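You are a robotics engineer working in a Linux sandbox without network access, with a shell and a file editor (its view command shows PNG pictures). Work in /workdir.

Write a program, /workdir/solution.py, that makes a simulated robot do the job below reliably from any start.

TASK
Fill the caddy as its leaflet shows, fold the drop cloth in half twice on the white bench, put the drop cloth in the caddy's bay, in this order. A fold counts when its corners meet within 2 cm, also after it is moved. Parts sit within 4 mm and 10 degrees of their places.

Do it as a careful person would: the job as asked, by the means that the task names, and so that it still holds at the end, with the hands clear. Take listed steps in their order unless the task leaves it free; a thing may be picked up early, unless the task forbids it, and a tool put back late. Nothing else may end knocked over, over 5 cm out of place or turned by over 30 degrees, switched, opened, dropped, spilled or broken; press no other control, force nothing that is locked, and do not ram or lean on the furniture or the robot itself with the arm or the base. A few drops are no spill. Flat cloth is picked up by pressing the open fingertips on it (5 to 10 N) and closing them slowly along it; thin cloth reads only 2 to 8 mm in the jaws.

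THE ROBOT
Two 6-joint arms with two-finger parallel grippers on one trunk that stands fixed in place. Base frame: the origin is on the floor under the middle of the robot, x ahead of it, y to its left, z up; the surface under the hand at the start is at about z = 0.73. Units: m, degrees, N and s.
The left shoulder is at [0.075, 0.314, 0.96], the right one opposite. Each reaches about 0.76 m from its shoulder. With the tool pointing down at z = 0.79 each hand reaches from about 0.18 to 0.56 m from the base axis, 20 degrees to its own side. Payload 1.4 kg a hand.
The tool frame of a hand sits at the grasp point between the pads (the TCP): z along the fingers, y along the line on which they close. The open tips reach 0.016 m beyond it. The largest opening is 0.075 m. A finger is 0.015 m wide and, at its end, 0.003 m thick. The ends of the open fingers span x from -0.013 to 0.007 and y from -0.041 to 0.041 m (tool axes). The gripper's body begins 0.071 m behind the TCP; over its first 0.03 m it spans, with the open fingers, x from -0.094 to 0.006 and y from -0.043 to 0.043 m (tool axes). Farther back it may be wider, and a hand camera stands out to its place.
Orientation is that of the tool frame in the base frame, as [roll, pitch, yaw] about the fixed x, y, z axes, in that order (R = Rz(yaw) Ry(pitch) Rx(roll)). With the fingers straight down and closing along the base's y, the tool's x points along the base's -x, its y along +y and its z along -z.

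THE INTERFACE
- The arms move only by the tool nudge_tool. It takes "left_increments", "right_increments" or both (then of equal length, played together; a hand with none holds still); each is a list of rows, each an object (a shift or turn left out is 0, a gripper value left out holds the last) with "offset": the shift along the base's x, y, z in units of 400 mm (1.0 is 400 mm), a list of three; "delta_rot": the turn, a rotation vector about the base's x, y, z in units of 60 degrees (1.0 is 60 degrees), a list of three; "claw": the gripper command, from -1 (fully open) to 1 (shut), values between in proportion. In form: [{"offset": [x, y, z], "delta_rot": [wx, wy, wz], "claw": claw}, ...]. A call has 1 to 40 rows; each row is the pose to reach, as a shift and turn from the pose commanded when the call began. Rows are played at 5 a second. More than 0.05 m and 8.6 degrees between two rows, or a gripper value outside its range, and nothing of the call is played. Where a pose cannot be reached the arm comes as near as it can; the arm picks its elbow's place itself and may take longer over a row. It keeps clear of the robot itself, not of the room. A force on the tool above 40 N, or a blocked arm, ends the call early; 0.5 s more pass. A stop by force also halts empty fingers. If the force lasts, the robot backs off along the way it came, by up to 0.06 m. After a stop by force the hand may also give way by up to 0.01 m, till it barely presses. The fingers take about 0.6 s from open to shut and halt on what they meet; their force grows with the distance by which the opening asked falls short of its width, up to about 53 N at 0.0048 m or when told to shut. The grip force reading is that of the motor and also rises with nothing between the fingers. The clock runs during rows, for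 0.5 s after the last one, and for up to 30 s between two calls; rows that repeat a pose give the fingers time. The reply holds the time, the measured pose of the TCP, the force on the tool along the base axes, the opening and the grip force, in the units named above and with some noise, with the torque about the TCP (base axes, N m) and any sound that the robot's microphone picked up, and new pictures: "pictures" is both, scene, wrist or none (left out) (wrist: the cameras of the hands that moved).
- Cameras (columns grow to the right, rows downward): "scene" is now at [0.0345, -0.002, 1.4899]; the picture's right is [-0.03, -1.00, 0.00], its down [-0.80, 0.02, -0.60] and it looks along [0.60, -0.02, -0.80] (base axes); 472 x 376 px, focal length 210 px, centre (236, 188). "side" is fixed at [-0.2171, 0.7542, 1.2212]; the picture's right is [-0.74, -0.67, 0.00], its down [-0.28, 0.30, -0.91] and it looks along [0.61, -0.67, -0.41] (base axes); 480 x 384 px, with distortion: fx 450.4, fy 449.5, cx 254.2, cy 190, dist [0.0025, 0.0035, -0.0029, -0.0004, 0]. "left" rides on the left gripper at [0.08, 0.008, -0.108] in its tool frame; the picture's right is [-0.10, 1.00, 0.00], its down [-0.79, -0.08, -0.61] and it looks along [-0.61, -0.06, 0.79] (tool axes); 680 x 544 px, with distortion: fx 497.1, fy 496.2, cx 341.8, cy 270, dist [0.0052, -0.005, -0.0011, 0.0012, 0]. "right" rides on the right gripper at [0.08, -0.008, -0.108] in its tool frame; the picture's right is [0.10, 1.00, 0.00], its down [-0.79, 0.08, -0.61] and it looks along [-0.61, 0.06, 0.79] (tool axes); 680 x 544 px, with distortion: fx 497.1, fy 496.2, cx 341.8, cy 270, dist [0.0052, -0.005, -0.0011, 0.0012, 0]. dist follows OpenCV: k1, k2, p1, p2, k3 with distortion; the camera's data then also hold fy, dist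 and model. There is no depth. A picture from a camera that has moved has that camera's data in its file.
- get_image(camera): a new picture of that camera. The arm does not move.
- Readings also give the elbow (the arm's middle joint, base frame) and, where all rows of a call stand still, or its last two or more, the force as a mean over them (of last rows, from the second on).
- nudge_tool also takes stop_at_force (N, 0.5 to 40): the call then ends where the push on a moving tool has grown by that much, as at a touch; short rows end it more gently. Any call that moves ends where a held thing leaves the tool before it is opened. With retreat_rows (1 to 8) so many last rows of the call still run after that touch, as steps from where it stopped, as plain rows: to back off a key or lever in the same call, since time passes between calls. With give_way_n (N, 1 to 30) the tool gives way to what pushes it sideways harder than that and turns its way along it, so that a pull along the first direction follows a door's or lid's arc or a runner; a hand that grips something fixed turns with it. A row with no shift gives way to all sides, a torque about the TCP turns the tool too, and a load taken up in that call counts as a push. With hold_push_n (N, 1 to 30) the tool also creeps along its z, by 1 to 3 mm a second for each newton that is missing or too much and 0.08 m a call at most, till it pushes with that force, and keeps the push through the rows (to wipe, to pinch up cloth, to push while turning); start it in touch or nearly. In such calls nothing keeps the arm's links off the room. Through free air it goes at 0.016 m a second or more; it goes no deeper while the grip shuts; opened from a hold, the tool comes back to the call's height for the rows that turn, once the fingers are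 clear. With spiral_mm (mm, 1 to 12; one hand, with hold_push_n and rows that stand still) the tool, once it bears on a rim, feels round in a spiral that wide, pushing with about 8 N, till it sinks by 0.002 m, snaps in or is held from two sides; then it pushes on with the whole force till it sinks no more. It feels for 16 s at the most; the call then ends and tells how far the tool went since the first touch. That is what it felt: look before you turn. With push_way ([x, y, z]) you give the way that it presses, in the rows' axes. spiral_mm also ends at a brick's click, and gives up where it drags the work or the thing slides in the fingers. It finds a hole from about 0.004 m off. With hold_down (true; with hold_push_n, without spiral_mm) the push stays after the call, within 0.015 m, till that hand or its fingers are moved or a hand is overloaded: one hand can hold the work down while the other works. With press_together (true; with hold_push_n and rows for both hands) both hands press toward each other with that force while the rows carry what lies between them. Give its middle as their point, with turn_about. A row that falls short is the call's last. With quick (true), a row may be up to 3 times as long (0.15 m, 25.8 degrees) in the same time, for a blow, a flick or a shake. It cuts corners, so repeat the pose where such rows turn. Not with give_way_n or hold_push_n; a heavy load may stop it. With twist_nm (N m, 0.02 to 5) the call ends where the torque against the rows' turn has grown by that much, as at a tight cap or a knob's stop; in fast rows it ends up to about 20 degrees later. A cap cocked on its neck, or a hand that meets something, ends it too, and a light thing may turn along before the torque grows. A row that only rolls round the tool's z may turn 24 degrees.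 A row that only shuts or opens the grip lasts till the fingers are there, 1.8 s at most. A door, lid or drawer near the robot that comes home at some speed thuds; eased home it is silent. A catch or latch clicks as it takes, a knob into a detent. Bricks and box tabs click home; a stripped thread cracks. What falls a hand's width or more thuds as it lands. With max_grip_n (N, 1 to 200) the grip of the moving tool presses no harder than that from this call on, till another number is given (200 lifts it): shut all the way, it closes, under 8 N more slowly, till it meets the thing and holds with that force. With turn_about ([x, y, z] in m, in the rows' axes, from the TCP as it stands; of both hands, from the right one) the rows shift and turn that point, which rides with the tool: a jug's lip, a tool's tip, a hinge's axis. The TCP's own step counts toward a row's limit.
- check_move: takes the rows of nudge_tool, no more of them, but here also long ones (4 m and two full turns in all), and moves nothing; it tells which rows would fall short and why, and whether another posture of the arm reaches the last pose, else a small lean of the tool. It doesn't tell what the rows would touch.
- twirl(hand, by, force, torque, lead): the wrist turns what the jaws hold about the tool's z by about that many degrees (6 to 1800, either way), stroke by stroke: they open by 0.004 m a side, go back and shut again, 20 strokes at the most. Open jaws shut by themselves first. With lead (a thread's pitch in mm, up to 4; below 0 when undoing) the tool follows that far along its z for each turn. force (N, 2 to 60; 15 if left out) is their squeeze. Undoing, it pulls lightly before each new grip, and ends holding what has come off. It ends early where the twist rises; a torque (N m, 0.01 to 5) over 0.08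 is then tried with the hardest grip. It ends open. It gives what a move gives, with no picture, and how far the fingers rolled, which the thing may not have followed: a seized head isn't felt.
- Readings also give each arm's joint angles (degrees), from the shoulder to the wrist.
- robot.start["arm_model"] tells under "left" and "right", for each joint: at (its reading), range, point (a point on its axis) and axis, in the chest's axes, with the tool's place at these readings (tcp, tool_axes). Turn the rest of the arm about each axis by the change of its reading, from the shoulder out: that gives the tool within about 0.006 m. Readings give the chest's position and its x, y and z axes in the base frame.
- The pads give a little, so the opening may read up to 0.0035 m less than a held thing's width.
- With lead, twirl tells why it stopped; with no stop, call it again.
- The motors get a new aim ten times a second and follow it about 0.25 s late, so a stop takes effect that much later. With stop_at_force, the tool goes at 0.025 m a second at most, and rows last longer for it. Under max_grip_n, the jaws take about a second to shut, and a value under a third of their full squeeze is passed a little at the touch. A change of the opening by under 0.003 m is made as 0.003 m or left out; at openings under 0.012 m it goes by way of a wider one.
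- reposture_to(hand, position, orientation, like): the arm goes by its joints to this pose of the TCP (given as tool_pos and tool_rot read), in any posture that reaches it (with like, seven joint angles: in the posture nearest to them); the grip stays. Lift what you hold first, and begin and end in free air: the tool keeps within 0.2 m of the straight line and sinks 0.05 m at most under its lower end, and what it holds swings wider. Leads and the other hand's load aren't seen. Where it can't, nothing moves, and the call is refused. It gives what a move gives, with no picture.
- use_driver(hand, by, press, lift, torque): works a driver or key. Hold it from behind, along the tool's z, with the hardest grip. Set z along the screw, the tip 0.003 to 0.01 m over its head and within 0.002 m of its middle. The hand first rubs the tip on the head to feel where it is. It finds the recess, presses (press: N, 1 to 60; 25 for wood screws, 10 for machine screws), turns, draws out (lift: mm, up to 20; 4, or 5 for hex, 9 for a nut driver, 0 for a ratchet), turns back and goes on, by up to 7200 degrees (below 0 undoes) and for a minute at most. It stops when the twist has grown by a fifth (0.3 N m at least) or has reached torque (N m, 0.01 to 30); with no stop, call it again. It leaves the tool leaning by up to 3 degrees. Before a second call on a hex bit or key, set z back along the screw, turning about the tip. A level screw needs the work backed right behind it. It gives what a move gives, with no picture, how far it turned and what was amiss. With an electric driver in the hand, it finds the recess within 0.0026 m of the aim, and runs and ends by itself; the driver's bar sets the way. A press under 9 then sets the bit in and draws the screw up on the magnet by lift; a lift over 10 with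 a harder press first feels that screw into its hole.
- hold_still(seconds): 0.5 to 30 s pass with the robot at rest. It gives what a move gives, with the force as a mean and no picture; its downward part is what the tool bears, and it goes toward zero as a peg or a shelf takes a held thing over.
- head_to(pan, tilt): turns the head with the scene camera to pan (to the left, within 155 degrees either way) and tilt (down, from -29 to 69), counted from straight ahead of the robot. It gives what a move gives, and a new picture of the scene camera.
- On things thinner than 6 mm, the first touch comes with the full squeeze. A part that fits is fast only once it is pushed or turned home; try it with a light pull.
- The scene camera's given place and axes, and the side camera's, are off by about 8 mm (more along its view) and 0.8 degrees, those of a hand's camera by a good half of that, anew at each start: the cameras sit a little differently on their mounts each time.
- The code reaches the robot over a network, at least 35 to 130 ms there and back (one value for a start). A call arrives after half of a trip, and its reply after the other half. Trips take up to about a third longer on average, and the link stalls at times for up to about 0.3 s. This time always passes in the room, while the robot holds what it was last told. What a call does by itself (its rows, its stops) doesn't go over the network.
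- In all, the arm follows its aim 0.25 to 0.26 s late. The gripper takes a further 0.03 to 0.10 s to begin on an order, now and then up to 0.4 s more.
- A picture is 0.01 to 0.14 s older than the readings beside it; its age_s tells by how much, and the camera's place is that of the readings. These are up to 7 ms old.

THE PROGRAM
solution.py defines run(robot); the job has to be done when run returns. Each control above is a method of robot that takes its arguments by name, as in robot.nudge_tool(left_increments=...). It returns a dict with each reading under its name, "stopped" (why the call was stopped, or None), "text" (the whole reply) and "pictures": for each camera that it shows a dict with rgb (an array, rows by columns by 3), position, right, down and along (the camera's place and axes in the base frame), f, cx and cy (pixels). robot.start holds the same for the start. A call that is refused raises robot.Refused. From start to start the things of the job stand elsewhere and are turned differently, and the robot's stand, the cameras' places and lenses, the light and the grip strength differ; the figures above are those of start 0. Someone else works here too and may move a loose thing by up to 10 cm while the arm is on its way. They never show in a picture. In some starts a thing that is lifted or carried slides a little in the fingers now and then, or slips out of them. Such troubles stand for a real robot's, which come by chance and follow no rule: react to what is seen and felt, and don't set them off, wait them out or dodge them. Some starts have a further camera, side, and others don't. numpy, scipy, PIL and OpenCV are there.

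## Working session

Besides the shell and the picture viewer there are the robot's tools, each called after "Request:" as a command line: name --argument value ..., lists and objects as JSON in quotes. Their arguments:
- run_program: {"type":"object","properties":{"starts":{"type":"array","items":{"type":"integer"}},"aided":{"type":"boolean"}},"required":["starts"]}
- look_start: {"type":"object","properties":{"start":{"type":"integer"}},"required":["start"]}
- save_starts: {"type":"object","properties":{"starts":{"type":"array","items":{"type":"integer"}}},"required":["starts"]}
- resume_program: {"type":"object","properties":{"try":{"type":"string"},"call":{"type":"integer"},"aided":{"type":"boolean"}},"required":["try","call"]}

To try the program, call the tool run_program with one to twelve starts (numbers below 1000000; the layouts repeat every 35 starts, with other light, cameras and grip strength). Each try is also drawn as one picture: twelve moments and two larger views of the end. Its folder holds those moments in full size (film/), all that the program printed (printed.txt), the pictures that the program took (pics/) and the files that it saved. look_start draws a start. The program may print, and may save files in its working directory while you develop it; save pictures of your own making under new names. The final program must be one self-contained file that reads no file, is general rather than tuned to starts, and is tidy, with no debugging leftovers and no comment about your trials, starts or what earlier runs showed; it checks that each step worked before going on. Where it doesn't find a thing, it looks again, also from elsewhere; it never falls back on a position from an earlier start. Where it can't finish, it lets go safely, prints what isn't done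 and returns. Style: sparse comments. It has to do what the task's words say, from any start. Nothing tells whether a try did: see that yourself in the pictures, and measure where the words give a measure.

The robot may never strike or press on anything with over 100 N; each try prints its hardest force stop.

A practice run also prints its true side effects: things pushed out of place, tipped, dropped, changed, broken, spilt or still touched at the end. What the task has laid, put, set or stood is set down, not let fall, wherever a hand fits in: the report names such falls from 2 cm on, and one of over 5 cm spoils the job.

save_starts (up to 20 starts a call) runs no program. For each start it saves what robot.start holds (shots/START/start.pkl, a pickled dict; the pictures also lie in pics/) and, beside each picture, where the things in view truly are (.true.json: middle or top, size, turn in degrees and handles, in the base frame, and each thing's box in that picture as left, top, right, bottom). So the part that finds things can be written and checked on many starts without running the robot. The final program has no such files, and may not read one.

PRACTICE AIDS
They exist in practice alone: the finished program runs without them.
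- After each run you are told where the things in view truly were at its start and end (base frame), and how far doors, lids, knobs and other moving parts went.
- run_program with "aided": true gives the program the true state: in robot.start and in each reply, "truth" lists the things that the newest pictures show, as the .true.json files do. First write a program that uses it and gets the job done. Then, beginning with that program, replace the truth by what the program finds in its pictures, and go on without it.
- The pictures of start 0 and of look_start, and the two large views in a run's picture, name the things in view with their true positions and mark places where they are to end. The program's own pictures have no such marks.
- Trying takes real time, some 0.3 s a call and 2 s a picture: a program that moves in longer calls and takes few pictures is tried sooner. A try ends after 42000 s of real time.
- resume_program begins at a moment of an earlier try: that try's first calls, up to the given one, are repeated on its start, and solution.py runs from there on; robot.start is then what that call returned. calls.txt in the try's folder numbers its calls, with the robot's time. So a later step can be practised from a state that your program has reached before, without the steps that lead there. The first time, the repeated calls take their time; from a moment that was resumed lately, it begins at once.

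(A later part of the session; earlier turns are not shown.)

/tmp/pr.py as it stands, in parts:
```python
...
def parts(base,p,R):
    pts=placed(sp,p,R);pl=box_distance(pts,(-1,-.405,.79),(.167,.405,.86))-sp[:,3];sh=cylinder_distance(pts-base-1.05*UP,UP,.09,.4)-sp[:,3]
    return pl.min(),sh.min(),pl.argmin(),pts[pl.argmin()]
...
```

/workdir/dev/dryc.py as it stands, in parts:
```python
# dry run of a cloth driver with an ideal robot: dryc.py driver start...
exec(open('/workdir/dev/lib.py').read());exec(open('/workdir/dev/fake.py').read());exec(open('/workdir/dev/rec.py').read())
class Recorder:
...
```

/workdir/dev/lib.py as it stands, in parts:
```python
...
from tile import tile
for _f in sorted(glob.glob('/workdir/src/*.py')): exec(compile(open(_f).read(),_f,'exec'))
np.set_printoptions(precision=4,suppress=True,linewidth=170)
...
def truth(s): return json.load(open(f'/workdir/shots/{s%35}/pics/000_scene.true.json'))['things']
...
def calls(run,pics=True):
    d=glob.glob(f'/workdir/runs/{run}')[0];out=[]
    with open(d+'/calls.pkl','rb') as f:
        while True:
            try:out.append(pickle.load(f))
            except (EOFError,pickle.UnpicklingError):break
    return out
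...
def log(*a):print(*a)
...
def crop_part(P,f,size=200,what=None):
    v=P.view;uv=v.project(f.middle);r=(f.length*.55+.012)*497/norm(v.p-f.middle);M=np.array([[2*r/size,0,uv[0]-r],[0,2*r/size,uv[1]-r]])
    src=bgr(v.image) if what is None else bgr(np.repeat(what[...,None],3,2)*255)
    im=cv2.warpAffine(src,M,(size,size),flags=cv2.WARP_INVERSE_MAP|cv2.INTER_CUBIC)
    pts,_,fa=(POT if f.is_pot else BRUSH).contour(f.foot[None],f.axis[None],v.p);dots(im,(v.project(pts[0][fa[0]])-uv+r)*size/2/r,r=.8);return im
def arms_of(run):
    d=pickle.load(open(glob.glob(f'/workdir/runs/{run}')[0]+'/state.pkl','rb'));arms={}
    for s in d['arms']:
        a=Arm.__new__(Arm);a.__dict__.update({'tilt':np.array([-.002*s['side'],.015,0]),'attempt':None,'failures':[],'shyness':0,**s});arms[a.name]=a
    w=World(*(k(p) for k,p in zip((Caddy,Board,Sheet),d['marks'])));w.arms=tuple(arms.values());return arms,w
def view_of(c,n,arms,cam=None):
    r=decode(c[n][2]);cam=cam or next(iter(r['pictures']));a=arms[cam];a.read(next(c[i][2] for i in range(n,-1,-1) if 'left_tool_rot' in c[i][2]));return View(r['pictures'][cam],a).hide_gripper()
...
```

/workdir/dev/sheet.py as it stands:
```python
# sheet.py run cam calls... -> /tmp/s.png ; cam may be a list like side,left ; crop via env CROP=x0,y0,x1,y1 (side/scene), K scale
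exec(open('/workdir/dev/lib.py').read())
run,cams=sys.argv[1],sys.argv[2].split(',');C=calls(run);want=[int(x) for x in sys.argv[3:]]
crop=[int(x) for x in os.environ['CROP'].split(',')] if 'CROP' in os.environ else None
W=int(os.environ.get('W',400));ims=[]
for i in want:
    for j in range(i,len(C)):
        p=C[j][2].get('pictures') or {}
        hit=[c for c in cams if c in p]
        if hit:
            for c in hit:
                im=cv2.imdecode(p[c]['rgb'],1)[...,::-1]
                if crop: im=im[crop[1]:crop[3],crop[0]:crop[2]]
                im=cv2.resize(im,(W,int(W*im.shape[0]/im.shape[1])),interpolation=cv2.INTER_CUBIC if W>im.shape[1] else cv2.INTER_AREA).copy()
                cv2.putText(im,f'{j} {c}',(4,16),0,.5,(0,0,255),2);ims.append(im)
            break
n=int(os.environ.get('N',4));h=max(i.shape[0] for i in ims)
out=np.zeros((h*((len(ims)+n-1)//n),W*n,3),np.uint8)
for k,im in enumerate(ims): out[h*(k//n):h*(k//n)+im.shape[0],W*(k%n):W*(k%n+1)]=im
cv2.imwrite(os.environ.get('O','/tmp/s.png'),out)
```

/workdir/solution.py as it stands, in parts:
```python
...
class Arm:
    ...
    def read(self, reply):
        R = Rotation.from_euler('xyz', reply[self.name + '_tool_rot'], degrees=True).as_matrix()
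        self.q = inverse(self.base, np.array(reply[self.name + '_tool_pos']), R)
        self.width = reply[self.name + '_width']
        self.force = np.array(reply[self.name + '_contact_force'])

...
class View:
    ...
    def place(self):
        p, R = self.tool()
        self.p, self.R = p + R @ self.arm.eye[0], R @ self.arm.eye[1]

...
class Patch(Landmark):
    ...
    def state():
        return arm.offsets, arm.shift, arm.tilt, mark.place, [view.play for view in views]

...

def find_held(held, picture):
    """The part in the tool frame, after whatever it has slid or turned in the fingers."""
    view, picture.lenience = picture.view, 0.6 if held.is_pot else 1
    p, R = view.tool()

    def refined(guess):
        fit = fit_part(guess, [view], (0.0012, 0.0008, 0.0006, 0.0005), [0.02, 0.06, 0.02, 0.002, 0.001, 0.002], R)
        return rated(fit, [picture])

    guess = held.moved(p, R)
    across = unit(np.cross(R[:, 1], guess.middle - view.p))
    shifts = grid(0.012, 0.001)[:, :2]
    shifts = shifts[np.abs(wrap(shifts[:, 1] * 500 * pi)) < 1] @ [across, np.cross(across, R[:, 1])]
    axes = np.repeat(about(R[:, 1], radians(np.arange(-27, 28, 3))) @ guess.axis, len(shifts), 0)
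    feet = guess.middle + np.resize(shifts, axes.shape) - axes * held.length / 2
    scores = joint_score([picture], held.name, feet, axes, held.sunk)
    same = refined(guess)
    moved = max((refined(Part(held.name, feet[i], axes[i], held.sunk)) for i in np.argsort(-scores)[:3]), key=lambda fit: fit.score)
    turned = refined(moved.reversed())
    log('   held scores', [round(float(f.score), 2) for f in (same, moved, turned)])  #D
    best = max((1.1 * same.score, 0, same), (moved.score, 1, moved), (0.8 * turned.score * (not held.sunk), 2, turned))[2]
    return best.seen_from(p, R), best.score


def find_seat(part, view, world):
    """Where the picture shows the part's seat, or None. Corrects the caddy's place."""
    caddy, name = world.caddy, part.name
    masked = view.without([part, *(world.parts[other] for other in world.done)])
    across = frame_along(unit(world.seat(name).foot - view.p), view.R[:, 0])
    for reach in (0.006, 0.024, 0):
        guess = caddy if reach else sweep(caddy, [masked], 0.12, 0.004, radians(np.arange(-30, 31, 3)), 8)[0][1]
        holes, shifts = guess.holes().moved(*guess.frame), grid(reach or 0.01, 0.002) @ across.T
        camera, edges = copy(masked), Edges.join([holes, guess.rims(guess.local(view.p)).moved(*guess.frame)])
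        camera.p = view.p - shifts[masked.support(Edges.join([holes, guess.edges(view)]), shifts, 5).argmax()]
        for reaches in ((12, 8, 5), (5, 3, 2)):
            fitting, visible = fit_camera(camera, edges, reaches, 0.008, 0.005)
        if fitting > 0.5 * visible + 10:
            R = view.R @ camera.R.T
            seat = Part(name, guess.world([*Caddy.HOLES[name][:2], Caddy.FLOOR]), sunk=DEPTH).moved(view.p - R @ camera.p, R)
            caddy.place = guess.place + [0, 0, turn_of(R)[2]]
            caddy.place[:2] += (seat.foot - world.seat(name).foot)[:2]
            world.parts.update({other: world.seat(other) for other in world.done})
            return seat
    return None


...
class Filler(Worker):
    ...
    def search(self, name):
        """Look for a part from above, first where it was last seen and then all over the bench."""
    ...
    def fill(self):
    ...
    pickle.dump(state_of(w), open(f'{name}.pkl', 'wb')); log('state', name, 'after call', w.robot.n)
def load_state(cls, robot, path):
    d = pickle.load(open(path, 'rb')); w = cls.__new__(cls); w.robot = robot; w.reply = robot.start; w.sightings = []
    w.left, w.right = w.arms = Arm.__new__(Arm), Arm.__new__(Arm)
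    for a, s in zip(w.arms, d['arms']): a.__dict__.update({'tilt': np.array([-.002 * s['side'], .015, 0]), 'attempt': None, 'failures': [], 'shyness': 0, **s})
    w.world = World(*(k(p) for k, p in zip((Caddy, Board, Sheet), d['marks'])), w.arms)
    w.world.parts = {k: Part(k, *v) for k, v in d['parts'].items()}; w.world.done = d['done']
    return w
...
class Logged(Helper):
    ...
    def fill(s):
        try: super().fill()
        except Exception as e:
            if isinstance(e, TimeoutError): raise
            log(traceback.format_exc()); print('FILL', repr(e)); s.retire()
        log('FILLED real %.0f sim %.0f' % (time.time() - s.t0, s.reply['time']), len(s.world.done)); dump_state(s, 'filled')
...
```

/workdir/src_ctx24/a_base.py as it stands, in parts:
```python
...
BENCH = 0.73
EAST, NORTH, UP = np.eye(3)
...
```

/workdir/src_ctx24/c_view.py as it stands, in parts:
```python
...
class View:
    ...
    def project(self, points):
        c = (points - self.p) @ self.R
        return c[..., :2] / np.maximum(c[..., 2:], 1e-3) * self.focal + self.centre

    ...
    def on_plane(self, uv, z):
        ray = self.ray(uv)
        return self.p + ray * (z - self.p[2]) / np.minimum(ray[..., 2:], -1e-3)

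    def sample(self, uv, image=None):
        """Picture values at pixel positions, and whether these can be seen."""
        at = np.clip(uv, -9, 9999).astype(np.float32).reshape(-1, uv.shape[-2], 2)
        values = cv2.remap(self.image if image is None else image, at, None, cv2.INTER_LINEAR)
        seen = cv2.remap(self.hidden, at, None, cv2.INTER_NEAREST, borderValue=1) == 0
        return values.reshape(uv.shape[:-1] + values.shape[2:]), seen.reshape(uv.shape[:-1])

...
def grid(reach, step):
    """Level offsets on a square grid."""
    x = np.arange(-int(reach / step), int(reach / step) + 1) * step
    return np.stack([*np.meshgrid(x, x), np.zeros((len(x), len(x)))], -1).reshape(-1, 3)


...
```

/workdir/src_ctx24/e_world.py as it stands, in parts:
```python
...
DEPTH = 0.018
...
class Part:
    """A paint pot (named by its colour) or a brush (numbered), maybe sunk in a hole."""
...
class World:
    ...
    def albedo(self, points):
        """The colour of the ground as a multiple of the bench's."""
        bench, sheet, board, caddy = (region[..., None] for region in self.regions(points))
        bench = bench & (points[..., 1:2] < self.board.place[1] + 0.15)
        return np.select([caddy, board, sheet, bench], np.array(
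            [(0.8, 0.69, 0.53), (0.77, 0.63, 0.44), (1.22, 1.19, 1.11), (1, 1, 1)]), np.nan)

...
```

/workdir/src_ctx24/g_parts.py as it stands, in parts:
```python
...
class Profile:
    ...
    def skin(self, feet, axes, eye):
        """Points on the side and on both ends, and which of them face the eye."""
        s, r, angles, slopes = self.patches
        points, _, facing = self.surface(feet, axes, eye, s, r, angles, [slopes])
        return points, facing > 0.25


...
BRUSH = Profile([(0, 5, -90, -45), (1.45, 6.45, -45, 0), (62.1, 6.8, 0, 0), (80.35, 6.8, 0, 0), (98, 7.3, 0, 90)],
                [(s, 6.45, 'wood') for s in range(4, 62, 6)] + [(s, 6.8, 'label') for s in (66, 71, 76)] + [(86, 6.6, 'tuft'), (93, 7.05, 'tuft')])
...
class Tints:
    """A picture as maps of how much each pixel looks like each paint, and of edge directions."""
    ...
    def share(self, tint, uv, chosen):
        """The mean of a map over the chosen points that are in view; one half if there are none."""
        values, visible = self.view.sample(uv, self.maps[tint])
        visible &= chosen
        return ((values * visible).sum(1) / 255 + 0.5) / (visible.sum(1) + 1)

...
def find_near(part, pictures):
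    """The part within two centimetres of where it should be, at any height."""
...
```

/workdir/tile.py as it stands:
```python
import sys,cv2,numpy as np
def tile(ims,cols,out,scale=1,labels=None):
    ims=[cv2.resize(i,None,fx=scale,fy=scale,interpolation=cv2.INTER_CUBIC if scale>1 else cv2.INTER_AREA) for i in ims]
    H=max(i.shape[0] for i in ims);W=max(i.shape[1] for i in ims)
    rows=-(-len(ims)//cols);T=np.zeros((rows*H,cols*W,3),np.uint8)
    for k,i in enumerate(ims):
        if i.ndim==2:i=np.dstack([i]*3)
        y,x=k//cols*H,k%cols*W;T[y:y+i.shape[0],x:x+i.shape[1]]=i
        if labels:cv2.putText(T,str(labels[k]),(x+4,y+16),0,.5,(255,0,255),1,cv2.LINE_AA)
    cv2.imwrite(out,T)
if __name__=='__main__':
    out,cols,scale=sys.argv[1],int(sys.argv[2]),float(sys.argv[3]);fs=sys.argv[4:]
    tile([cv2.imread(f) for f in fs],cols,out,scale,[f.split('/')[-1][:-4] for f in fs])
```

```bash
cd /workdir && cat > dev/collect.py <<'E'
# collect.py run start... : replays the fill with the run's own code and stores what inspect / find_seat / notice were given -> v/col_RUN_S.pkl
import sys,re,pickle,copy as _c
run=sys.argv[1]
for S in sys.argv[2:]:
    G={};lib=open('/workdir/dev/lib.py').read().replace("for _f in sorted(glob.glob('/workdir/src/*.py')): exec(compile(open(_f).read(),_f,'exec'))","")
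    exec(open(f'/workdir/runs/{run}_start{S}/solution.py').read(),G);exec(lib,G);G['log']=lambda *a:None
    R=G['Replay'](f'{run}_start{S}');n=int(re.search(r'state state after call (\d+)',open(f'/workdir/runs/{run}_start{S}/log.txt').read())[1]);R.n=n
    w=G['load_state'](G['Helper'],R,f'/workdir/runs/{run}_start{S}/state.pkl');w.reply=G['decode'](R.c[n][2])
    out=[]
    def snap(kind,arm,**k):
        W=w.world;P=lambda p:p and (p.name,p.foot.copy(),p.axis.copy(),p.sunk)
        out.append(dict(kind=kind,n=R.n,arm=_c.deepcopy({a:b for a,b in arm.__dict__.items()}),marks=[m.place.copy() for m in W.landmarks],parts=[P(p) for p in W.parts.values()],done=set(W.done),truth={a:(t.get('centre'),t.get('tilt'),t.get('yaw')) for a,t in R.truth.items()},**{a:P(b) if isinstance(b,G['Part']) else b for a,b in k.items()}))
        return out[-1],P
    fh,fs=G['find_held'],G['find_seat']
    def find_held(held,pic):
        d,P=snap('held',pic.view.arm,held=held);r=fh(held,pic);d['result']=P(r[0]);d['score']=r[1];return r
    def find_seat(part,view,world):
        d,P=snap('seat',view.arm,part=part);r=fs(part,view,world);d['result']=P(r);return r
    G['find_held'],G['find_seat']=find_held,find_seat
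    try:w.fill()
    except BaseException as e:print(S,repr(e))
    pickle.dump(out,open(f'/workdir/v/col_{run}_{S}.pkl','wb'));print(S,len(out),R.n,flush=True)
E
export OMP_NUM_THREADS=1; (nohup python dev/collect.py 035 18 14 0 6 9 > /tmp/c1.txt 2>&1 &); (nohup python dev/collect.py 035 16 4 10 11 17 > /tmp/c2.txt 2>&1 &); sed '/^FILLED/,$d' runs/035_start4/log.txt | grep -E "MOVE|NOPLAN|TROUBLE|DROPPED|SEATED|TRY|notice|Trouble:|grasp miss|stop [^N]" | cut -c1-150 | head -90; cat runs/035_start4/printed.txt
```

```text
   notice red [0.5436 0.3348 0.7506] [-0.02 -0.01  1.  ] 0.18 0.14
   notice yellow [0.268  0.3976 0.7639] [-0.01 -0.02  1.  ] 0.16 0.14
   notice green [0.2778 0.3291 0.765 ] [-0.02 -0.    1.  ] 0.16 0.15
   notice blue [0.1961 0.3047 0.7552] [-0.01  0.01  1.  ] 0.18 0.17
   notice black [0.4877 0.1485 0.7465] [ 0.12 -0.99 -0.03] 0.35 0.19
   notice white [0.3012 0.1883 0.7459] [-0.13 -0.99  0.01] 0.11 0.09
MOVE red left pitch 15 worth 0.024 [0.33  0.    0.731] t 66
   notice red [0.5426 0.3371 0.7544] [ 0. -0.  1.] 0.21 0.11
   grasp miss [0.4 0.9 0.7] True
   notice red [ 0.3309 -0.0007  0.7527] [ 0. -0.  1.] 0.48 0.27
MOVE red right pitch 25 worth 0.030 [ 0.4211 -0.2304  0.736 ] t 120
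   notice red [ 0.3254 -0.0007  0.7526] [0. 0. 1.] 0.45 0.29
   grasp miss [ 1.2 -0.9  0.7] True
TRY red 0 4 r 0.34 aimed [-0.  -0.2] at [ 0.3  0.  -2.6] IN lag2 0.63
SEATED red [ 0.1  3.9 -3.3] [-0.0071  0.0072  0.9999] 0.34 t 157
MOVE yellow left pitch 25 worth 0.025 [0.33  0.    0.731] t 157
   notice yellow [0.2777 0.403  0.7528] [ 0.01 -0.    1.  ] 0.33 0.20
MOVE yellow left pitch 25 worth 0.025 [0.33  0.    0.731] t 162
   notice yellow [0.2775 0.4039 0.7527] [ 0.01 -0.    1.  ] 0.31 0.18
   grasp miss [-1.7 -2.1  0.6] True
   notice yellow [0.3295 0.0024 0.7526] [ 0. -0.  1.] 0.50 0.29
MOVE yellow right pitch 25 worth 0.031 [ 0.3753 -0.2554  0.736 ] t 188
   notice yellow [0.326  0.0022 0.7535] [-0.  0.  1.] 0.44 0.26
   grasp miss [-0.6 -1.1  0.8] True
TRY yellow 0 4 r 0.29 aimed [ 0.1 -0.6] at [-0.3 -0.1 -4.4] IN lag2 0.31
SEATED yellow [-0.6 -0.1 -0. ] [ 0.0012 -0.002   1.    ] 0.36 t 223
MOVE green left pitch 25 worth 0.025 [0.33  0.    0.731] t 223
   notice green [0.287  0.3349 0.7641] [0. 0. 1.] 0.50 0.27
   grasp miss [-0.7 -0.7 -0.8] True
   notice green [0.327  0.0059 0.7524] [ 0.01 -0.01  1.  ] 0.49 0.29
MOVE green right pitch 25 worth 0.031 [ 0.327  -0.2745  0.736 ] t 261
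   notice green [0.3219 0.0063 0.7526] [ 0.01 -0.    1.  ] 0.46 0.26
   grasp miss [-0.9  1.2  0.9] True
TRY green 0 2 r 0.24 aimed [ 0.2 -0.7] at [-0.9 -0.5 -4.9] IN lag2 0.08
SEATED green [-0.2 -0.5 -0.8] [-0.0008 -0.0009  1.    ] 0.34 t 294
MOVE blue left pitch -35 worth 0.021 [0.33  0.    0.731] t 294
   notice blue [0.2102 0.3106 0.7673] [0. 0. 1.] 0.39 0.33
MOVE blue left pitch -30 worth 0.021 [0.33  0.    0.731] t 299
   notice blue [0.2101 0.3122 0.7668] [0. 0. 1.] 0.39 0.32
   grasp miss [-0.4 -0.2  0.1] True
   notice blue [0.3375 0.0026 0.7549] [-0.  0.  1.] 0.36 0.33
MOVE blue right pitch 25 worth 0.031 [ 0.3958 -0.182   0.736 ] t 335
   notice blue [0.3325 0.0027 0.7527] [0.01 0.   1.  ] 0.43 0.28
   grasp miss [0.2 0.9 1.3] True
TRY blue 0 2 r 0.33 aimed [0.4 0.5] at [ 0.4 -0.3 -5.2] IN lag2 0.15
SEATED blue [ 0.9 -0.7 -2.2] [ 0.0001 -0.013   0.9999] 0.34 t 368
MOVE white left pitch 45 worth 0.024 [0.33  0.    0.731] t 368
   notice white [0.301  0.1898 0.7481] [-0.18 -0.98  0.02] 0.44 0.29
   grasp miss [-2.9  1.1  2.4] True
   notice white [0.3305 0.0042 0.7517] [0. 0. 1.] 0.35 0.26
MOVE white right pitch 25 worth 0.032 [ 0.3504 -0.2031  0.736 ] t 417
   notice white [0.3248 0.003  0.7536] [0.01 0.   1.  ] 0.30 0.25
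   grasp miss [0.1 1.1 0.9] True
TRY white 0 2 r 0.28 aimed [ 0.4 -0.1] at [-1.   0.2 -4.2] IN lag2 0.23
SEATED white [0.3 0.2 0.2] [ 0.0011 -0.0049  1.    ] 0.28 t 449
MOVE black left pitch 53 worth 0.012 [ 0.355  -0.0375  0.731 ] t 449
   notice black [0.4856 0.1515 0.7485] [ 0.09 -1.   -0.03] 0.43 0.23
   grasp miss [-0.6 -4.6  7.4] True
TROUBLE the left hand did not get to the black pot
MOVE black right pitch -45 worth 0.010 [ 0.2425 -0.175   0.73  ] t 488
   notice black [0.4838 0.1511 0.7459] [ 0.11 -0.99  0.02] 0.35 0.04
   grasp miss [ 2.5 -0.1  0.9] True
   notice black [ 0.2431 -0.1698  0.7554] [ 0.01 -0.    1.  ] 0.13 0.10
MOVE black right pitch 20 worth 0.030 [ 0.3033 -0.2295  0.736 ] t 548
   notice black [ 0.2444 -0.1687  0.7507] [-0.    0.01  1.  ] 0.43 0.30
   grasp miss [0.6 1.2 0.5] True
TRY black 0 1 r 0.23 aimed [0.1 0. ] at [-0.8  0.6 -4.3] IN lag2 0.07
SEATED black [ 0.4  0.9 -1.2] [-0.0029 -0.0075  1.    ] 0.29 t 576
MOVE 0 left pitch 35 worth 0.026 [ 0.33 -0.15  0.73] t 576
   notice 0 [0.4594 0.3406 0.792 ] [ 0.01 -0.    1.  ] 0.42 0.42
MOVE 0 left pitch 35 worth 0.026 [ 0.33 -0.15  0.73] t 583
   notice 0 [0.4596 0.3406 0.7914] [ 0.01 -0.    1.  ] 0.44 0.44
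   grasp miss [-0.3  0.7 -0.5] True
   notice 0 [ 0.3302 -0.149   0.779 ] [-0.  0.  1.] 0.43 0.11
MOVE 0 right pitch 25 worth 0.033 [ 0.2831 -0.3119  0.736 ] t 613
   notice 0 [ 0.3261 -0.1485  0.7772] [0.01 0.01 1.  ] 0.48 0.11
   grasp miss [0.  0.2 0.5] True
TRY 0 0 4 r 0.20 aimed [-0.9  0.4] at [-0.3  0.2 -3.2] IN lag2 0.23
SEATED 0 [ 1.4  2.4 -1.4] [ 0.0051 -0.004   1.    ] 0.41 t 651
MOVE 1 left pitch 35 worth 0.023 [ 0.33 -0.15  0.73] t 651
   notice 1 [0.4519 0.2887 0.7915] [ 0. -0.  1.] 0.41 0.41
   grasp miss [ 1.8 -1.5  0.7] True
   notice 1 [ 0.328  -0.1506  0.7793] [ 0.01 -0.01  1.  ] 0.44 0.11
MOVE 1 right pitch 25 worth 0.029 [ 0.2664 -0.278   0.736 ] t 696
   notice 1 [ 0.3247 -0.1511  0.777 ] [0.02 0.01 1.  ] 0.49 0.11
   grasp miss [1.  0.4 1.2] True
TRY 1 0 3 r 0.19 aimed [-0.7 -0.2] at [-0.5 -0.5 -4.4] IN lag2 -0.04
SEATED 1 [-0.5  0.2 -0.4] [ 0.0043 -0.0087  1.    ] 0.34 t 732
MOVE 2 left pitch 35 worth 0.023 [ 0.33 -0.15  0.73] t 732
   notice 2 [0.4509 0.2405 0.7916] [ 0.01 -0.    1.  ] 0.14 0.14
FILL Trouble('brush 3 was not found')
```

```bash
cd /workdir && sed '/^FILLED/,$d' runs/035_start4/log.txt | grep -E -A8 "^MOVE 2 left|^MOVE black left" | cut -c1-170 | head -40
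```

```text
MOVE black left pitch 53 worth 0.012 [ 0.355  -0.0375  0.731 ] t 449
151 hover left p [0.4631 0.1068 0.7942] pitch 45.8 F [-0.5  0.5  2.1] w 0.0397 g 0.1 stop None
   notice black [0.4856 0.1515 0.7485] [ 0.09 -1.   -0.03] 0.43 0.23
   grasp miss [-0.6 -4.6  7.4] True
TROUBLE the left hand did not get to the black pot
MOVE black right pitch -45 worth 0.010 [ 0.2425 -0.175   0.73  ] t 488
157 hover right p [0.4848 0.0995 0.7902] pitch 46.1 F [-6.5 -5.5  2.1] w 0.0520 g 0.2 stop None
   notice black [0.4838 0.1511 0.7459] [ 0.11 -0.99  0.02] 0.35 0.04
   grasp miss [ 2.5 -0.1  0.9] True
--
MOVE 2 left pitch 35 worth 0.023 [ 0.33 -0.15  0.73] t 732
238 hover left p [0.4271 0.2629 0.8306] pitch 35.0 F [ 4.  -0.3 -0.5] w 0.0362 g 0.0 stop None
   notice 2 [0.4509 0.2405 0.7916] [ 0.01 -0.    1.  ] 0.14 0.14
   notice 2 [0.4551 0.2446 0.7859] [0.01 0.   1.  ] 0.14 0.14
   notice 2 [0.4525 0.2453 0.7924] [0.01 0.01 1.  ] 0.12 0.12
   notice 2 [0.4528 0.2464 0.7904] [0.   0.02 1.  ] 0.15 0.03
   notice 2 [0.4556 0.2476 0.7924] [-0.03  0.01  1.  ] 0.13 0.04
   notice 2 [0.6544 0.0831 0.7783] [0.01 0.02 1.  ] 0.12 0.09
   notice 2 [0.6498 0.0859 0.7953] [-0.02 -0.01  1.  ] 0.10 0.06
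--
MOVE 2 left pitch 60 worth 0.020 [ 0.33 -0.15  0.73] t 784
247 hover left p [0.3986 0.2728 0.8088] pitch 47.6 F [0.8 0.8 3.1] w 0.0360 g 0.0 stop None
   notice 2 [0.4309 0.3093 0.7823] [-0.14 -0.99  0.  ] 0.19 0.15
MOVE 2 left pitch 45 worth 0.023 [ 0.33 -0.15  0.73] t 792
248 hover left p [0.4169 0.2541 0.8358] pitch 45.7 F [-3.5  4.8  1.5] w 0.0360 g 0.1 stop None
   notice 2 [0.4495 0.3006 0.7687] [-0.15 -0.99 -0.02] 0.14 0.09
   notice 2 [0.4373 0.3126 0.7937] [-0.09 -1.    0.  ] 0.16 0.08
   notice 2 [0.4485 0.3002 0.7935] [-0.11 -0.99 -0.01] 0.17 0.14
MOVE 2 left pitch 45 worth 0.023 [ 0.33 -0.15  0.73] t 825
251 hover left p [0.434  0.2465 0.8462] pitch 45.4 F [-4.6  3.1  1.5] w 0.0360 g 0.1 stop None
   notice 2 [0.4534 0.2805 0.7942] [-0.09 -1.    0.  ] 0.16 0.11
MOVE 2 left pitch 45 worth 0.023 [ 0.33 -0.15  0.73] t 846
252 hover left p [0.4296 0.2273 0.8414] pitch 48.2 F [ 2.6 -1.9 -2. ] w 0.0360 g 0.1 stop None
   notice 2 [0.4628 0.2439 0.7904] [0.   0.01 1.  ] 0.22 0.06
MOVE 2 left pitch 35 worth 0.023 [ 0.33 -0.15  0.73] t 869
253 hover left p [0.4222 0.2516 0.8386] pitch 35.0 F [ 4.4 -1.5 -1.1] w 0.0360 g 0.0 stop None
   notice 2 [0.4726 0.2469 0.7892] [0. 0. 1.] 0.12 0.04
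   notice 2 [0.4752 0.2471 0.7727] [0.02 0.   1.  ] 0.13 0.03
   notice 2 [0.4598 0.229  0.7371] [-0.11 -0.99  0.  ] 0.14 0.04
   notice 2 [0.4642 0.2461 0.791 ] [-0.02  0.02  1.  ] 0.16 0.04
```

```bash
cd /workdir && OMP_NUM_THREADS=1 W=460 N=3 python dev/sheet.py 035_start4 left 151 238 239 241 243 253
```

```text
(no output)
```

View /tmp/s.png

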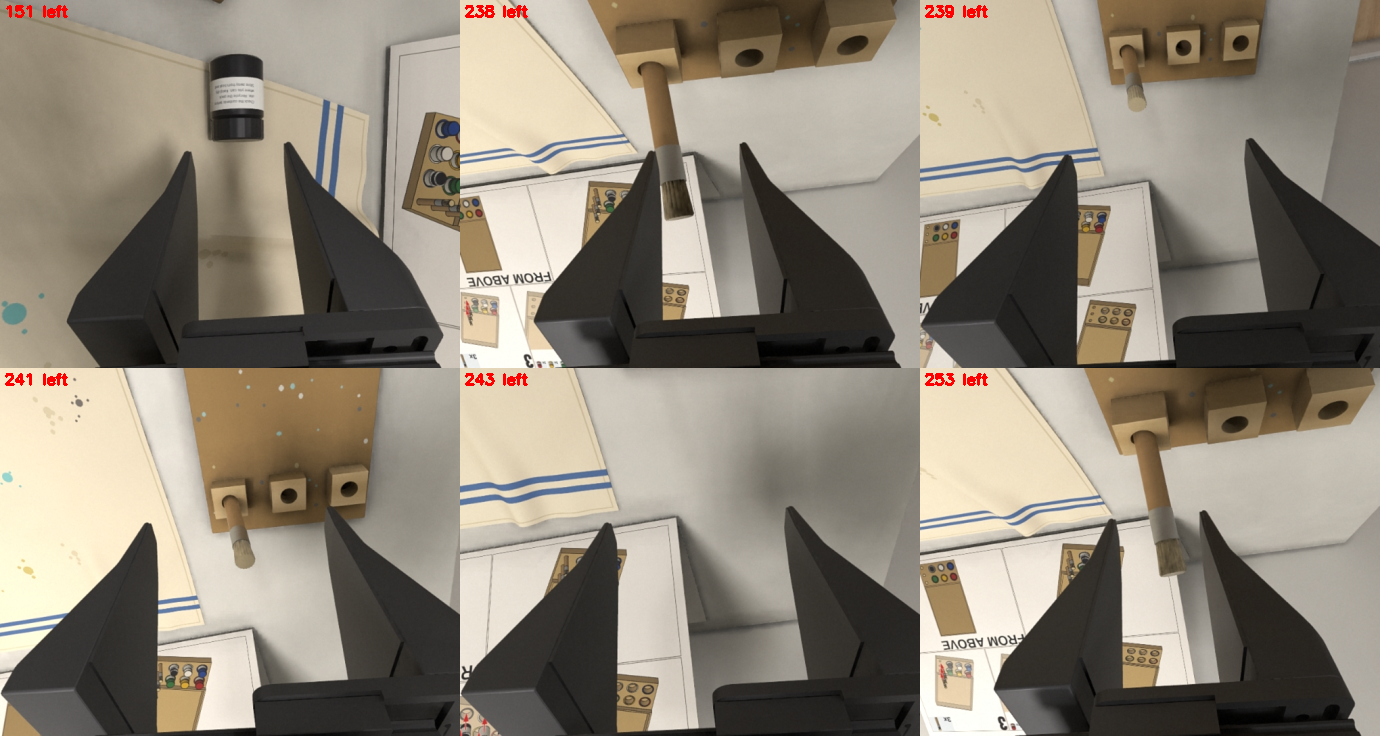

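```bash
cd /workdir && cat > /tmp/d4.py <<'E'
exec(open('/workdir/dev/lib.py').read())
run='035_start4';C=calls(run);arms,W=arms_of(run);ims=[]
for n,guess in ((238,[.4509,.2405,.7916]),(253,[.4628,.2439,.7916]),(208,[.4519,.2887,.7915])):
    while 'left' not in (C[n][2].get('pictures') or {}):n+=1
    v=view_of(C,n,arms,'left');P=Tints(v,W)
    part=Part(2,np.array(guess)-.049*UP,sunk=DEPTH);f=find_near(part,[P])
    uv = grid(340, 12)[:, :2] + v.centre;colours,seen=v.sample(uv);ratios=(colours/W.albedo(v.on_plane(uv,BENCH)))[seen];known=np.isfinite(ratios[:,0])
    print(n,f.middle,f.score,f.quality,known.sum(),np.median(ratios[known],0))
    pts,sh=BRUSH.skin(f.foot[None],f.axis[None],v.p);u=v.project(pts);sh=sh&(BRUSH.patches[0]>=DEPTH)
    print({t:P.share(t,u[:,BRUSH.tints==t],sh[:,BRUSH.tints==t]) for t in set(BRUSH.tints)})
    c=v.sample(u[:,BRUSH.tints=='wood'])[0][0][sh[0,BRUSH.tints=='wood']];l=np.log(c/np.median(ratios[known],0)+.04);print('redness',np.percentile(l[:,0]-l[:,1],[10,50,90]),'warmth',np.percentile(l[:,:2].mean(1)-l[:,2],[10,50,90]))
    ims+=[crop_part(P,f,300),crop_part(P,f,300,P.maps['wood']/255)]
cv2.imwrite('/tmp/s.png',np.hstack(ims))
E
OMP_NUM_THREADS=1 python /tmp/d4.py; cat /tmp/c1.txt /tmp/c2.txt
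```

```text
238 [0.4512 0.2404 0.7916] 0.1346923810207523 0.3996745479872768 1142 [192.3463 185.3219 173.4969]
{np.str_('wood'): array([0.9104]), np.str_('label'): array([0.9286]), np.str_('tuft'): array([0.8984])}
redness [0.1456 0.2059 0.2134] warmth [0.3463 0.4218 0.4367]
253 [0.4656 0.2454 0.791 ] 0.1024777222269551 0.4107220916577571 1113 [195.323  187.9402 175.5354]
{np.str_('wood'): array([0.7521]), np.str_('label'): array([0.95]), np.str_('tuft'): array([0.8412])}
redness [-0.0017  0.1996  0.2089] warmth [-0.0048  0.4173  0.438 ]
212 [0.4519 0.2887 0.7915] 0.4088630259926824 0.7334804797943918 1298 [197.0438 190.0176 177.6467]
{np.str_('wood'): array([0.9773]), np.str_('label'): array([0.95]), np.str_('tuft'): array([0.9286])}
redness [0.1673 0.1936 0.2053] warmth [0.3654 0.4061 0.4291]
18 Trouble('the yellow pot was not found')
18 120 132
```

View /tmp/s.png

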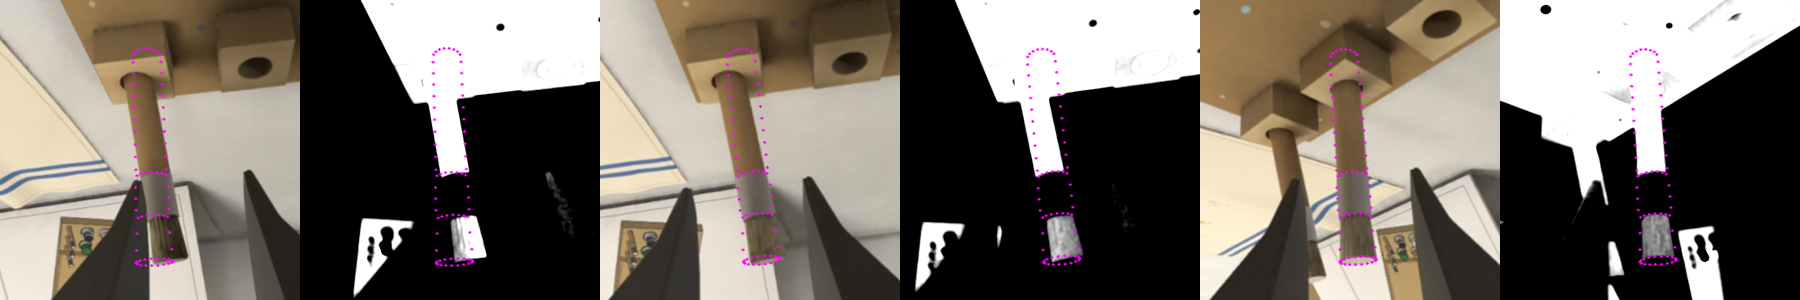

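```bash
cd /workdir && sed '/^FILLED/,$d' runs/035_start0/log.txt | grep -E "MOVE|NOPLAN|TROUBLE|DROPPED|SEATED|TRY|notice|Trouble:|grasp miss|stop [^N]|hover" | cut -c1-150 | grep -n -E "white|NOPLAN|TROUBLE|stop [^N]|hover" | head -50; grep -n "force" runs/035_start0/calls.txt | head; python - <<'E'
exec(open('/workdir/dev/lib.py').read())
for s in (0,4,6,9,10,11,14,16,17,18):
    C=calls(f'035_start{s}')
    print(s,[(i,c[2]['stopped'][:60]) for i,c in enumerate(C) if c[2].get('stopped')])
E
```

```text
6:   notice white [0.6471 0.2776 0.7525] [ 0.01 -0.01  1.  ] 0.17 0.15
8:17 hover left p [0.3763 0.1663 0.7954] pitch 44.2 F [-5.2  4.7  2. ] w 0.0521 g 0.0 stop None
13:31 hover right p [ 0.3018 -0.1264  0.8189] pitch 30.0 F [ 3.8  2.4 -1.6] w 0.0521 g 0.1 stop None
19:44 hover left p [0.4681 0.3822 0.8325] pitch 25.8 F [-0.7  0.9  2.7] w 0.0521 g 0.1 stop None
24:57 hover right p [ 0.3085 -0.121   0.8249] pitch 25.8 F [ 3.9  1.4 -0.8] w 0.0524 g 0.1 stop None
30:70 hover left p [0.5851 0.4429 0.7928] pitch 54.6 F [-6.8 -3.   2.7] w 0.0521 g 0.1 stop None
35:82 hover right p [ 0.3087 -0.1237  0.8239] pitch 25.6 F [ 5.   1.3 -0.7] w 0.0518 g 0.2 stop None
41:94 hover left p [0.379  0.3016 0.8304] pitch 24.8 F [4.  0.8 0.4] w 0.0516 g 0.0 stop None
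46:106 hover right p [ 0.3028 -0.121   0.8204] pitch 30.5 F [ 3.6  1.2 -1.8] w 0.0518 g 0.0 stop None
51:MOVE white left pitch 30 worth 0.024 [ 0.33 -0.1   0.73] t 337
52:121 hover left p [0.6079 0.2817 0.8164] pitch 30.0 F [ 1.1 -0.2  2.3] w 0.0524 g 0.0 stop None
53:   notice white [0.6488 0.2784 0.7545] [ 0.   -0.01  1.  ] 0.14 0.14
54:   notice white [0.6465 0.2773 0.7536] [ 0.01 -0.01  1.  ] 0.27 0.21
55:MOVE white left pitch 30 worth 0.025 [ 0.33 -0.1   0.73] t 347
56:123 hover left p [0.6054 0.2847 0.8097] pitch 28.9 F [ 9.1 -0.6 -1.5] w 0.0524 g 0.1 stop None
57:   notice white [0.6953 0.2745 0.7462] [ 0.98 -0.21  0.01] 0.17 0.16
58:NOPLAN white
60:124 hover left p [0.2634 0.3667 0.8128] pitch 24.4 F [-0.2  0.7  2.6] w 0.0524 g 0.0 stop None
65:137 hover right p [ 0.3067 -0.1213  0.8232] pitch 24.9 F [ 4.2  1.7 -1. ] w 0.0518 g 0.1 stop None
70:NOPLAN white
71:NOPLAN white
72:<run_path>.Trouble: not in the caddy: the white pot
0 [(225, 'stopped in row 12 (right hand): the force on the tool passed'), (226, 'stopped in row 7 (right hand): the arm was blocked; the comm'), (227, 'stopped in row 1 (right hand): the force on the tool passed '), (239, 'stopped in row 2 (right hand): the force on the tool passed '), (240, 'stopped in row 1 (right hand): the arm was blocked (hand on '), (241, 'stopped in row 4 (right hand): the arm was blocked; the comm'), (242, 'stopped in row 3 (right hand): the arm was blocked; the comm')]
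4 []
6 []
9 []
10 []
11 [(324, 'stopped in row 5 (right hand): the held thing left the tool;')]
14 []
16 []
17 []
18 [(185, 'stopped in row 1 (right hand): the force on the tool passed '), (186, 'stopped in row 2 (right hand): the force on the tool passed '), (205, 'stopped in row 4 (right hand): the force on the tool passed '), (213, 'stopped in row 7 (right hand): the force on the tool passed '), (217, 'stopped in row 5 (right hand): the force on the tool passed '), (218, 'stopped in row 7 (right hand): the force on the tool passed '), (247, 'stopped in row 6 (right hand): the force on the tool passed '), (251, 'stopped in row 10 (right hand): the force on the tool passed')]
```

```bash
cd /workdir && OMP_NUM_THREADS=1 W=460 N=3 python dev/sheet.py 035_start0 left 121 122 123; python - <<'E'
exec(open('/workdir/dev/lib.py').read())
for s,ns in ((0,(225,226,227,239,240,241,242)),(18,(185,186,205,213,217,218,247,251))):
    C=calls(f'035_start{s}')
    for i in ns:print(s,i,C[i][2]['right_tool_pos'],C[i][2]['right_tool_rot'],C[i][2]['right_contact_force'],C[i][2]['stopped'][:230])
E
sed -n '/^FILLED/,$p' runs/035_start0/log.txt | grep -v GAPS | cut -c1-200 | sed -n '1,70p' | awk '$2>=200 || $1>=200' | tail -22;  sed -n '/^FILLED/,$p' runs/035_start18/log.txt | grep -v GAPS | cut -c1-200 | tail -32
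```

```text
0 225 [0.5856, -0.0102, 0.8547] [-158.4, 27.2, -54.1] [6.9, 0.8, 5.7] stopped in row 12 (right hand): the force on the tool passed its limit at 40 N (the readings are from after the stop); the commanded pose is now the measured one
0 226 [0.5481, -0.0276, 0.7922] [-172.3, 28.6, -60.6] [-36.6, -16.2, 4.7] stopped in row 7 (right hand): the arm was blocked; the commanded pose is now the measured one
0 227 [0.5206, -0.0411, 0.7543] [178.4, 29.0, -64.9] [-34.8, -15.9, 3.6] stopped in row 1 (right hand): the force on the tool passed its limit at 40 N (the readings are from after the stop); the commanded pose is now the measured one
0 239 [0.4838, -0.0527, 0.7344] [168.0, 37.3, -71.9] [-132.4, -45.5, 17.2] stopped in row 2 (right hand): the force on the tool passed its limit at 40 N (the readings are from after the stop); the commanded pose is now the measured one
0 240 [0.4712, -0.0581, 0.7211] [163.0, 37.2, -75.0] [-1.7, -0.6, -1.1] stopped in row 1 (right hand): the arm was blocked (hand on something outside); the commanded pose is now the measured one
0 241 [0.4666, -0.0607, 0.7098] [161.6, 37.1, -75.9] [8.3, 2.4, -1.8] stopped in row 4 (right hand): the arm was blocked; the commanded pose is now the measured one
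0 242 [0.4647, -0.0617, 0.705] [160.7, 36.9, -76.5] [6.4, 1.9, -1.4] stopped in row 3 (right hand): the arm was blocked; the commanded pose is now the measured one
18 185 [0.5692, -0.0664, 0.7704] [-168.0, 23.7, -49.7] [-18.0, -6.8, 0.5] stopped in row 1 (right hand): the force on the tool passed its limit at 40 N (the readings are from after the stop); the commanded pose is now the measured one
18 186 [0.5523, -0.0726, 0.7498] [-172.6, 25.2, -51.6] [9.5, 3.1, -0.6] stopped in row 2 (right hand): the force on the tool passed its limit at 40 N (the readings are from after the stop); the commanded pose is now the measured one
18 205 [0.5615, -0.0754, 0.7558] [-171.1, 24.0, -51.0] [4.6, 1.6, -1.1] stopped in row 4 (right hand): the force on the tool passed its limit at 40 N (the readings are from after the stop); the commanded pose is now the measured one
18 213 [0.5655, -0.0734, 0.7612] [-169.8, 23.7, -50.4] [-11.5, -3.5, 2.5] stopped in row 7 (right hand): the force on the tool passed its limit at 47 N (the readings are from after the stop); the commanded pose is now the measured one
18 217 [0.5673, -0.0721, 0.7653] [-169.2, 23.5, -50.4] [-3.1, -0.8, 1.9] stopped in row 5 (right hand): the force on the tool passed its limit at 52 N (the readings are from after the stop); the commanded pose is now the measured one
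18 218 [0.562, -0.0741, 0.7574] [-170.7, 23.9, -51.0] [3.3, 0.6, -0.4] stopped in row 7 (right hand): the force on the tool passed its limit at 40 N (the readings are from after the stop); the commanded pose is now the measured one
18 247 [0.5716, -0.0712, 0.7685] [-168.4, 22.6, -50.0] [0.6, 0.2, 1.0] stopped in row 6 (right hand): the force on the tool passed its limit at 40 N (the readings are from after the stop); the commanded pose is now the measured one
18 251 [0.5561, -0.0761, 0.7493] [-172.5, 24.0, -51.6] [8.5, 2.9, -0.1] stopped in row 10 (right hand): the force on the tool passed its limit at 40 N (the readings are from after the stop); the commanded pose is now the measured one
   >> 232 t556 set l seen [-1.2,2.6,3.6] read [1.4,0.0,3.0] F 10 w 40.5
   >> 238 t562 set l seen [-1.5,-0.0,3.4] read [1.2,-2.5,2.6] F 14 w 40.5
241 closed right p [ 0.4653 -0.0565  0.7059] pitch 40.1 F [ 8.3  2.4 -1.8] w 0.0000 g 40.6 stop stopped in row 4 (right hand): the arm was blocked; the commanded pose is now the measured one
241 closed left p [0.4472 0.1143 0.7501] pitch 28.0 F [ 0.  -0.3 -0.1] w 0.0030 g 53.1 stop stopped in row 4 (right hand): the arm was blocked; the commanded pose is now the measured one
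   >> 243 t575 pinched w [3.0,0.0] moved [[1,-20],[-24,16],[-25,17],[2,-20]]
249 closed right p [ 0.5184 -0.04    0.7454] pitch 25.7 F [-0.6 -0.5  9. ] w 0.0019 g 50.4 stop None
   >> 251 t585 pinched w [3.0,1.9] moved [[9,-1],[31,-5],[26,-6],[8,0]]
   >> 254 t590 carried 3 w [3.0,1.9] 25 [[12,8,1],[-8,-8,2],[-10,-4,0],[6,3,-2]] z 12
   STATE 8 [157, 2, 1, 31, 7, -42, -1, -14]
   STATE 12 [158, 0, 1, 33, 49, -32, -10, -12]
   >> 258 t602 carried 12 w [3.0,1.9] 15 [[0,9,-3],[2,-2,3],[-3,-5,2],[0,-3,-3]] z 1
   >> 264 t610 bench  w [36.5,23.8] 14 [[0,9,-3],[2,-2,3],[-3,-4,2],[0,-3,-2]] z 1
   >> 270 t617 again  w [3.2,23.8] 15 [[0,9,-3],[2,-2,3],[-3,-5,2],[0,-3,-2]] z 1
   >> 273 t622 located Quarter [ 0.3529 -0.0582  0.0379] share 0.77 [[-2.3,17.4],[0.2,6.3],[-4.9,3.5],[-1.8,5.4]] 15
   >> 281 t644 corners 0 w [3.2,4.6] 24 [[22,14,-22],[26,-7,-27],[31,-7,-31],[33,6,-22]]
   follow Caddy [ 14.  -1. -17.] 0.33 0.33
   caddy [0. 0. 0.] 0.00
   >> 289 t664 carried 3 w [24.3,4.6] 26 [[-3,15,0],[6,-5,2],[2,-10,4],[-5,1,-5]] z 314
   >> 292 t676 carried 11 w [24.3,4.6] 26 [[4,12,-10],[3,-5,6],[-2,-5,9],[-6,-1,-5]] z 25
   >> 295 t679 BAY 13 [[77,-78,7],[80,-79,13],[88,-77,13],[85,-75,9]]
   >> 297 t682 located Quarter [ 0.4474 -0.2782  4.9397] share 0.60 [[9.0,-45.2],[7.4,-47.9],[6.5,-56.0],[9.1,-53.5]] 13
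real 3016 sim 685
   >> 164 t416 carried 3 w [2.1,2.4] 297 [[-6,149,-3],[-1,-148,3],[1,-147,3],[6,147,-2]] z 22
   STATE 8 [262, -1, 8, 6, -17, 0, 15, 11]
   STATE 12 [266, 15, 1, 9, -29, 3, 14, 35]
   >> 168 t428 carried 12 w [2.1,2.4] 301 [[111,98,0],[-122,-88,2],[-113,-94,0],[125,85,0]] z 1
   >> 173 t440 located Half [ 0.4164  0.0683 -0.9056] share 0.88 [[4.1,1.8],[6.1,-1.2],[16.4,2.2],[22.2,5.3]] xo,e [14.2,3.4]
   >> 181 t457 set r seen [-8.6,-5.6,2.3] read [0.7,-1.3,-4.2] F 13 w 43.2
   >> 187 t464 set r seen [2.7,18.3,3.0] read [8.4,21.0,-8.9] F 10 w 43.2
   >> 194 t474 set r seen [-3.2,-7.8,2.6] read [9.2,2.8,-2.7] F 10 w 43.2
   >> 201 t483 set r seen [-3.2,-9.7,3.0] read [9.7,3.0,-3.0] F 11 w 43.2
   >> 207 t491 set r seen [-1.8,-8.5,2.5] read [9.9,5.1,-3.6] F 7 w 43.2
   >> 214 t504 set r seen [8.7,3.5,2.5] read [14.4,22.4,-1.2] F 11 w 43.2
   >> 219 t512 set r seen [8.7,5.4,2.6] read [14.0,24.5,-2.5] F 10 w 43.2
   >> 224 t518 set l seen [-5.5,-6.4,2.5] read [0.9,-0.5,1.4] F 10 w 40.8
   >> 231 t525 set l seen [2.0,-1.5,2.4] read [8.1,6.3,1.7] F 12 w 40.8
   >> 237 t532 set l seen [-4.0,-1.4,2.6] read [3.5,5.9,1.5] F 12 w 40.8
   >> 244 t540 set l seen [-0.1,0.1,2.4] read [7.3,7.1,1.5] F 11 w 40.8
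245 closed right p [ 0.5497 -0.0784  0.744 ] pitch 23.8 F [3.  0.2 9.1] w 0.0000 g 27.9 stop None
245 closed left p [0.4343 0.0579 0.7465] pitch 27.3 F [ 0.2  0.1 12.6] w 0.0021 g 50.9 stop None
   >> 247 t550 pinched w [2.1,0.0] moved [[-25,-31],[17,21],[23,8],[-12,-1]]
253 closed right p [ 0.5534 -0.0773  0.7432] pitch 23.3 F [-5.8 -2.  10.3] w 0.0018 g 51.2 stop None
   >> 255 t562 pinched w [2.1,1.8] moved [[10,5],[10,0],[10,-2],[9,2]]
Traceback (most recent call last):
  File "solution.py", line 2506, in run
    try: w.work(todo)
         ~~~~~~^^^^^^
  File "solution.py", line 2355, in work
    quarter = self.fold_again(half)
  File "solution.py", line 2243, in fold_again
    raise Trouble('the fingers hold only the upper layer of the cloth')
<run_path>.Trouble: the fingers hold only the upper layer of the cloth

real 2565 sim 583
```

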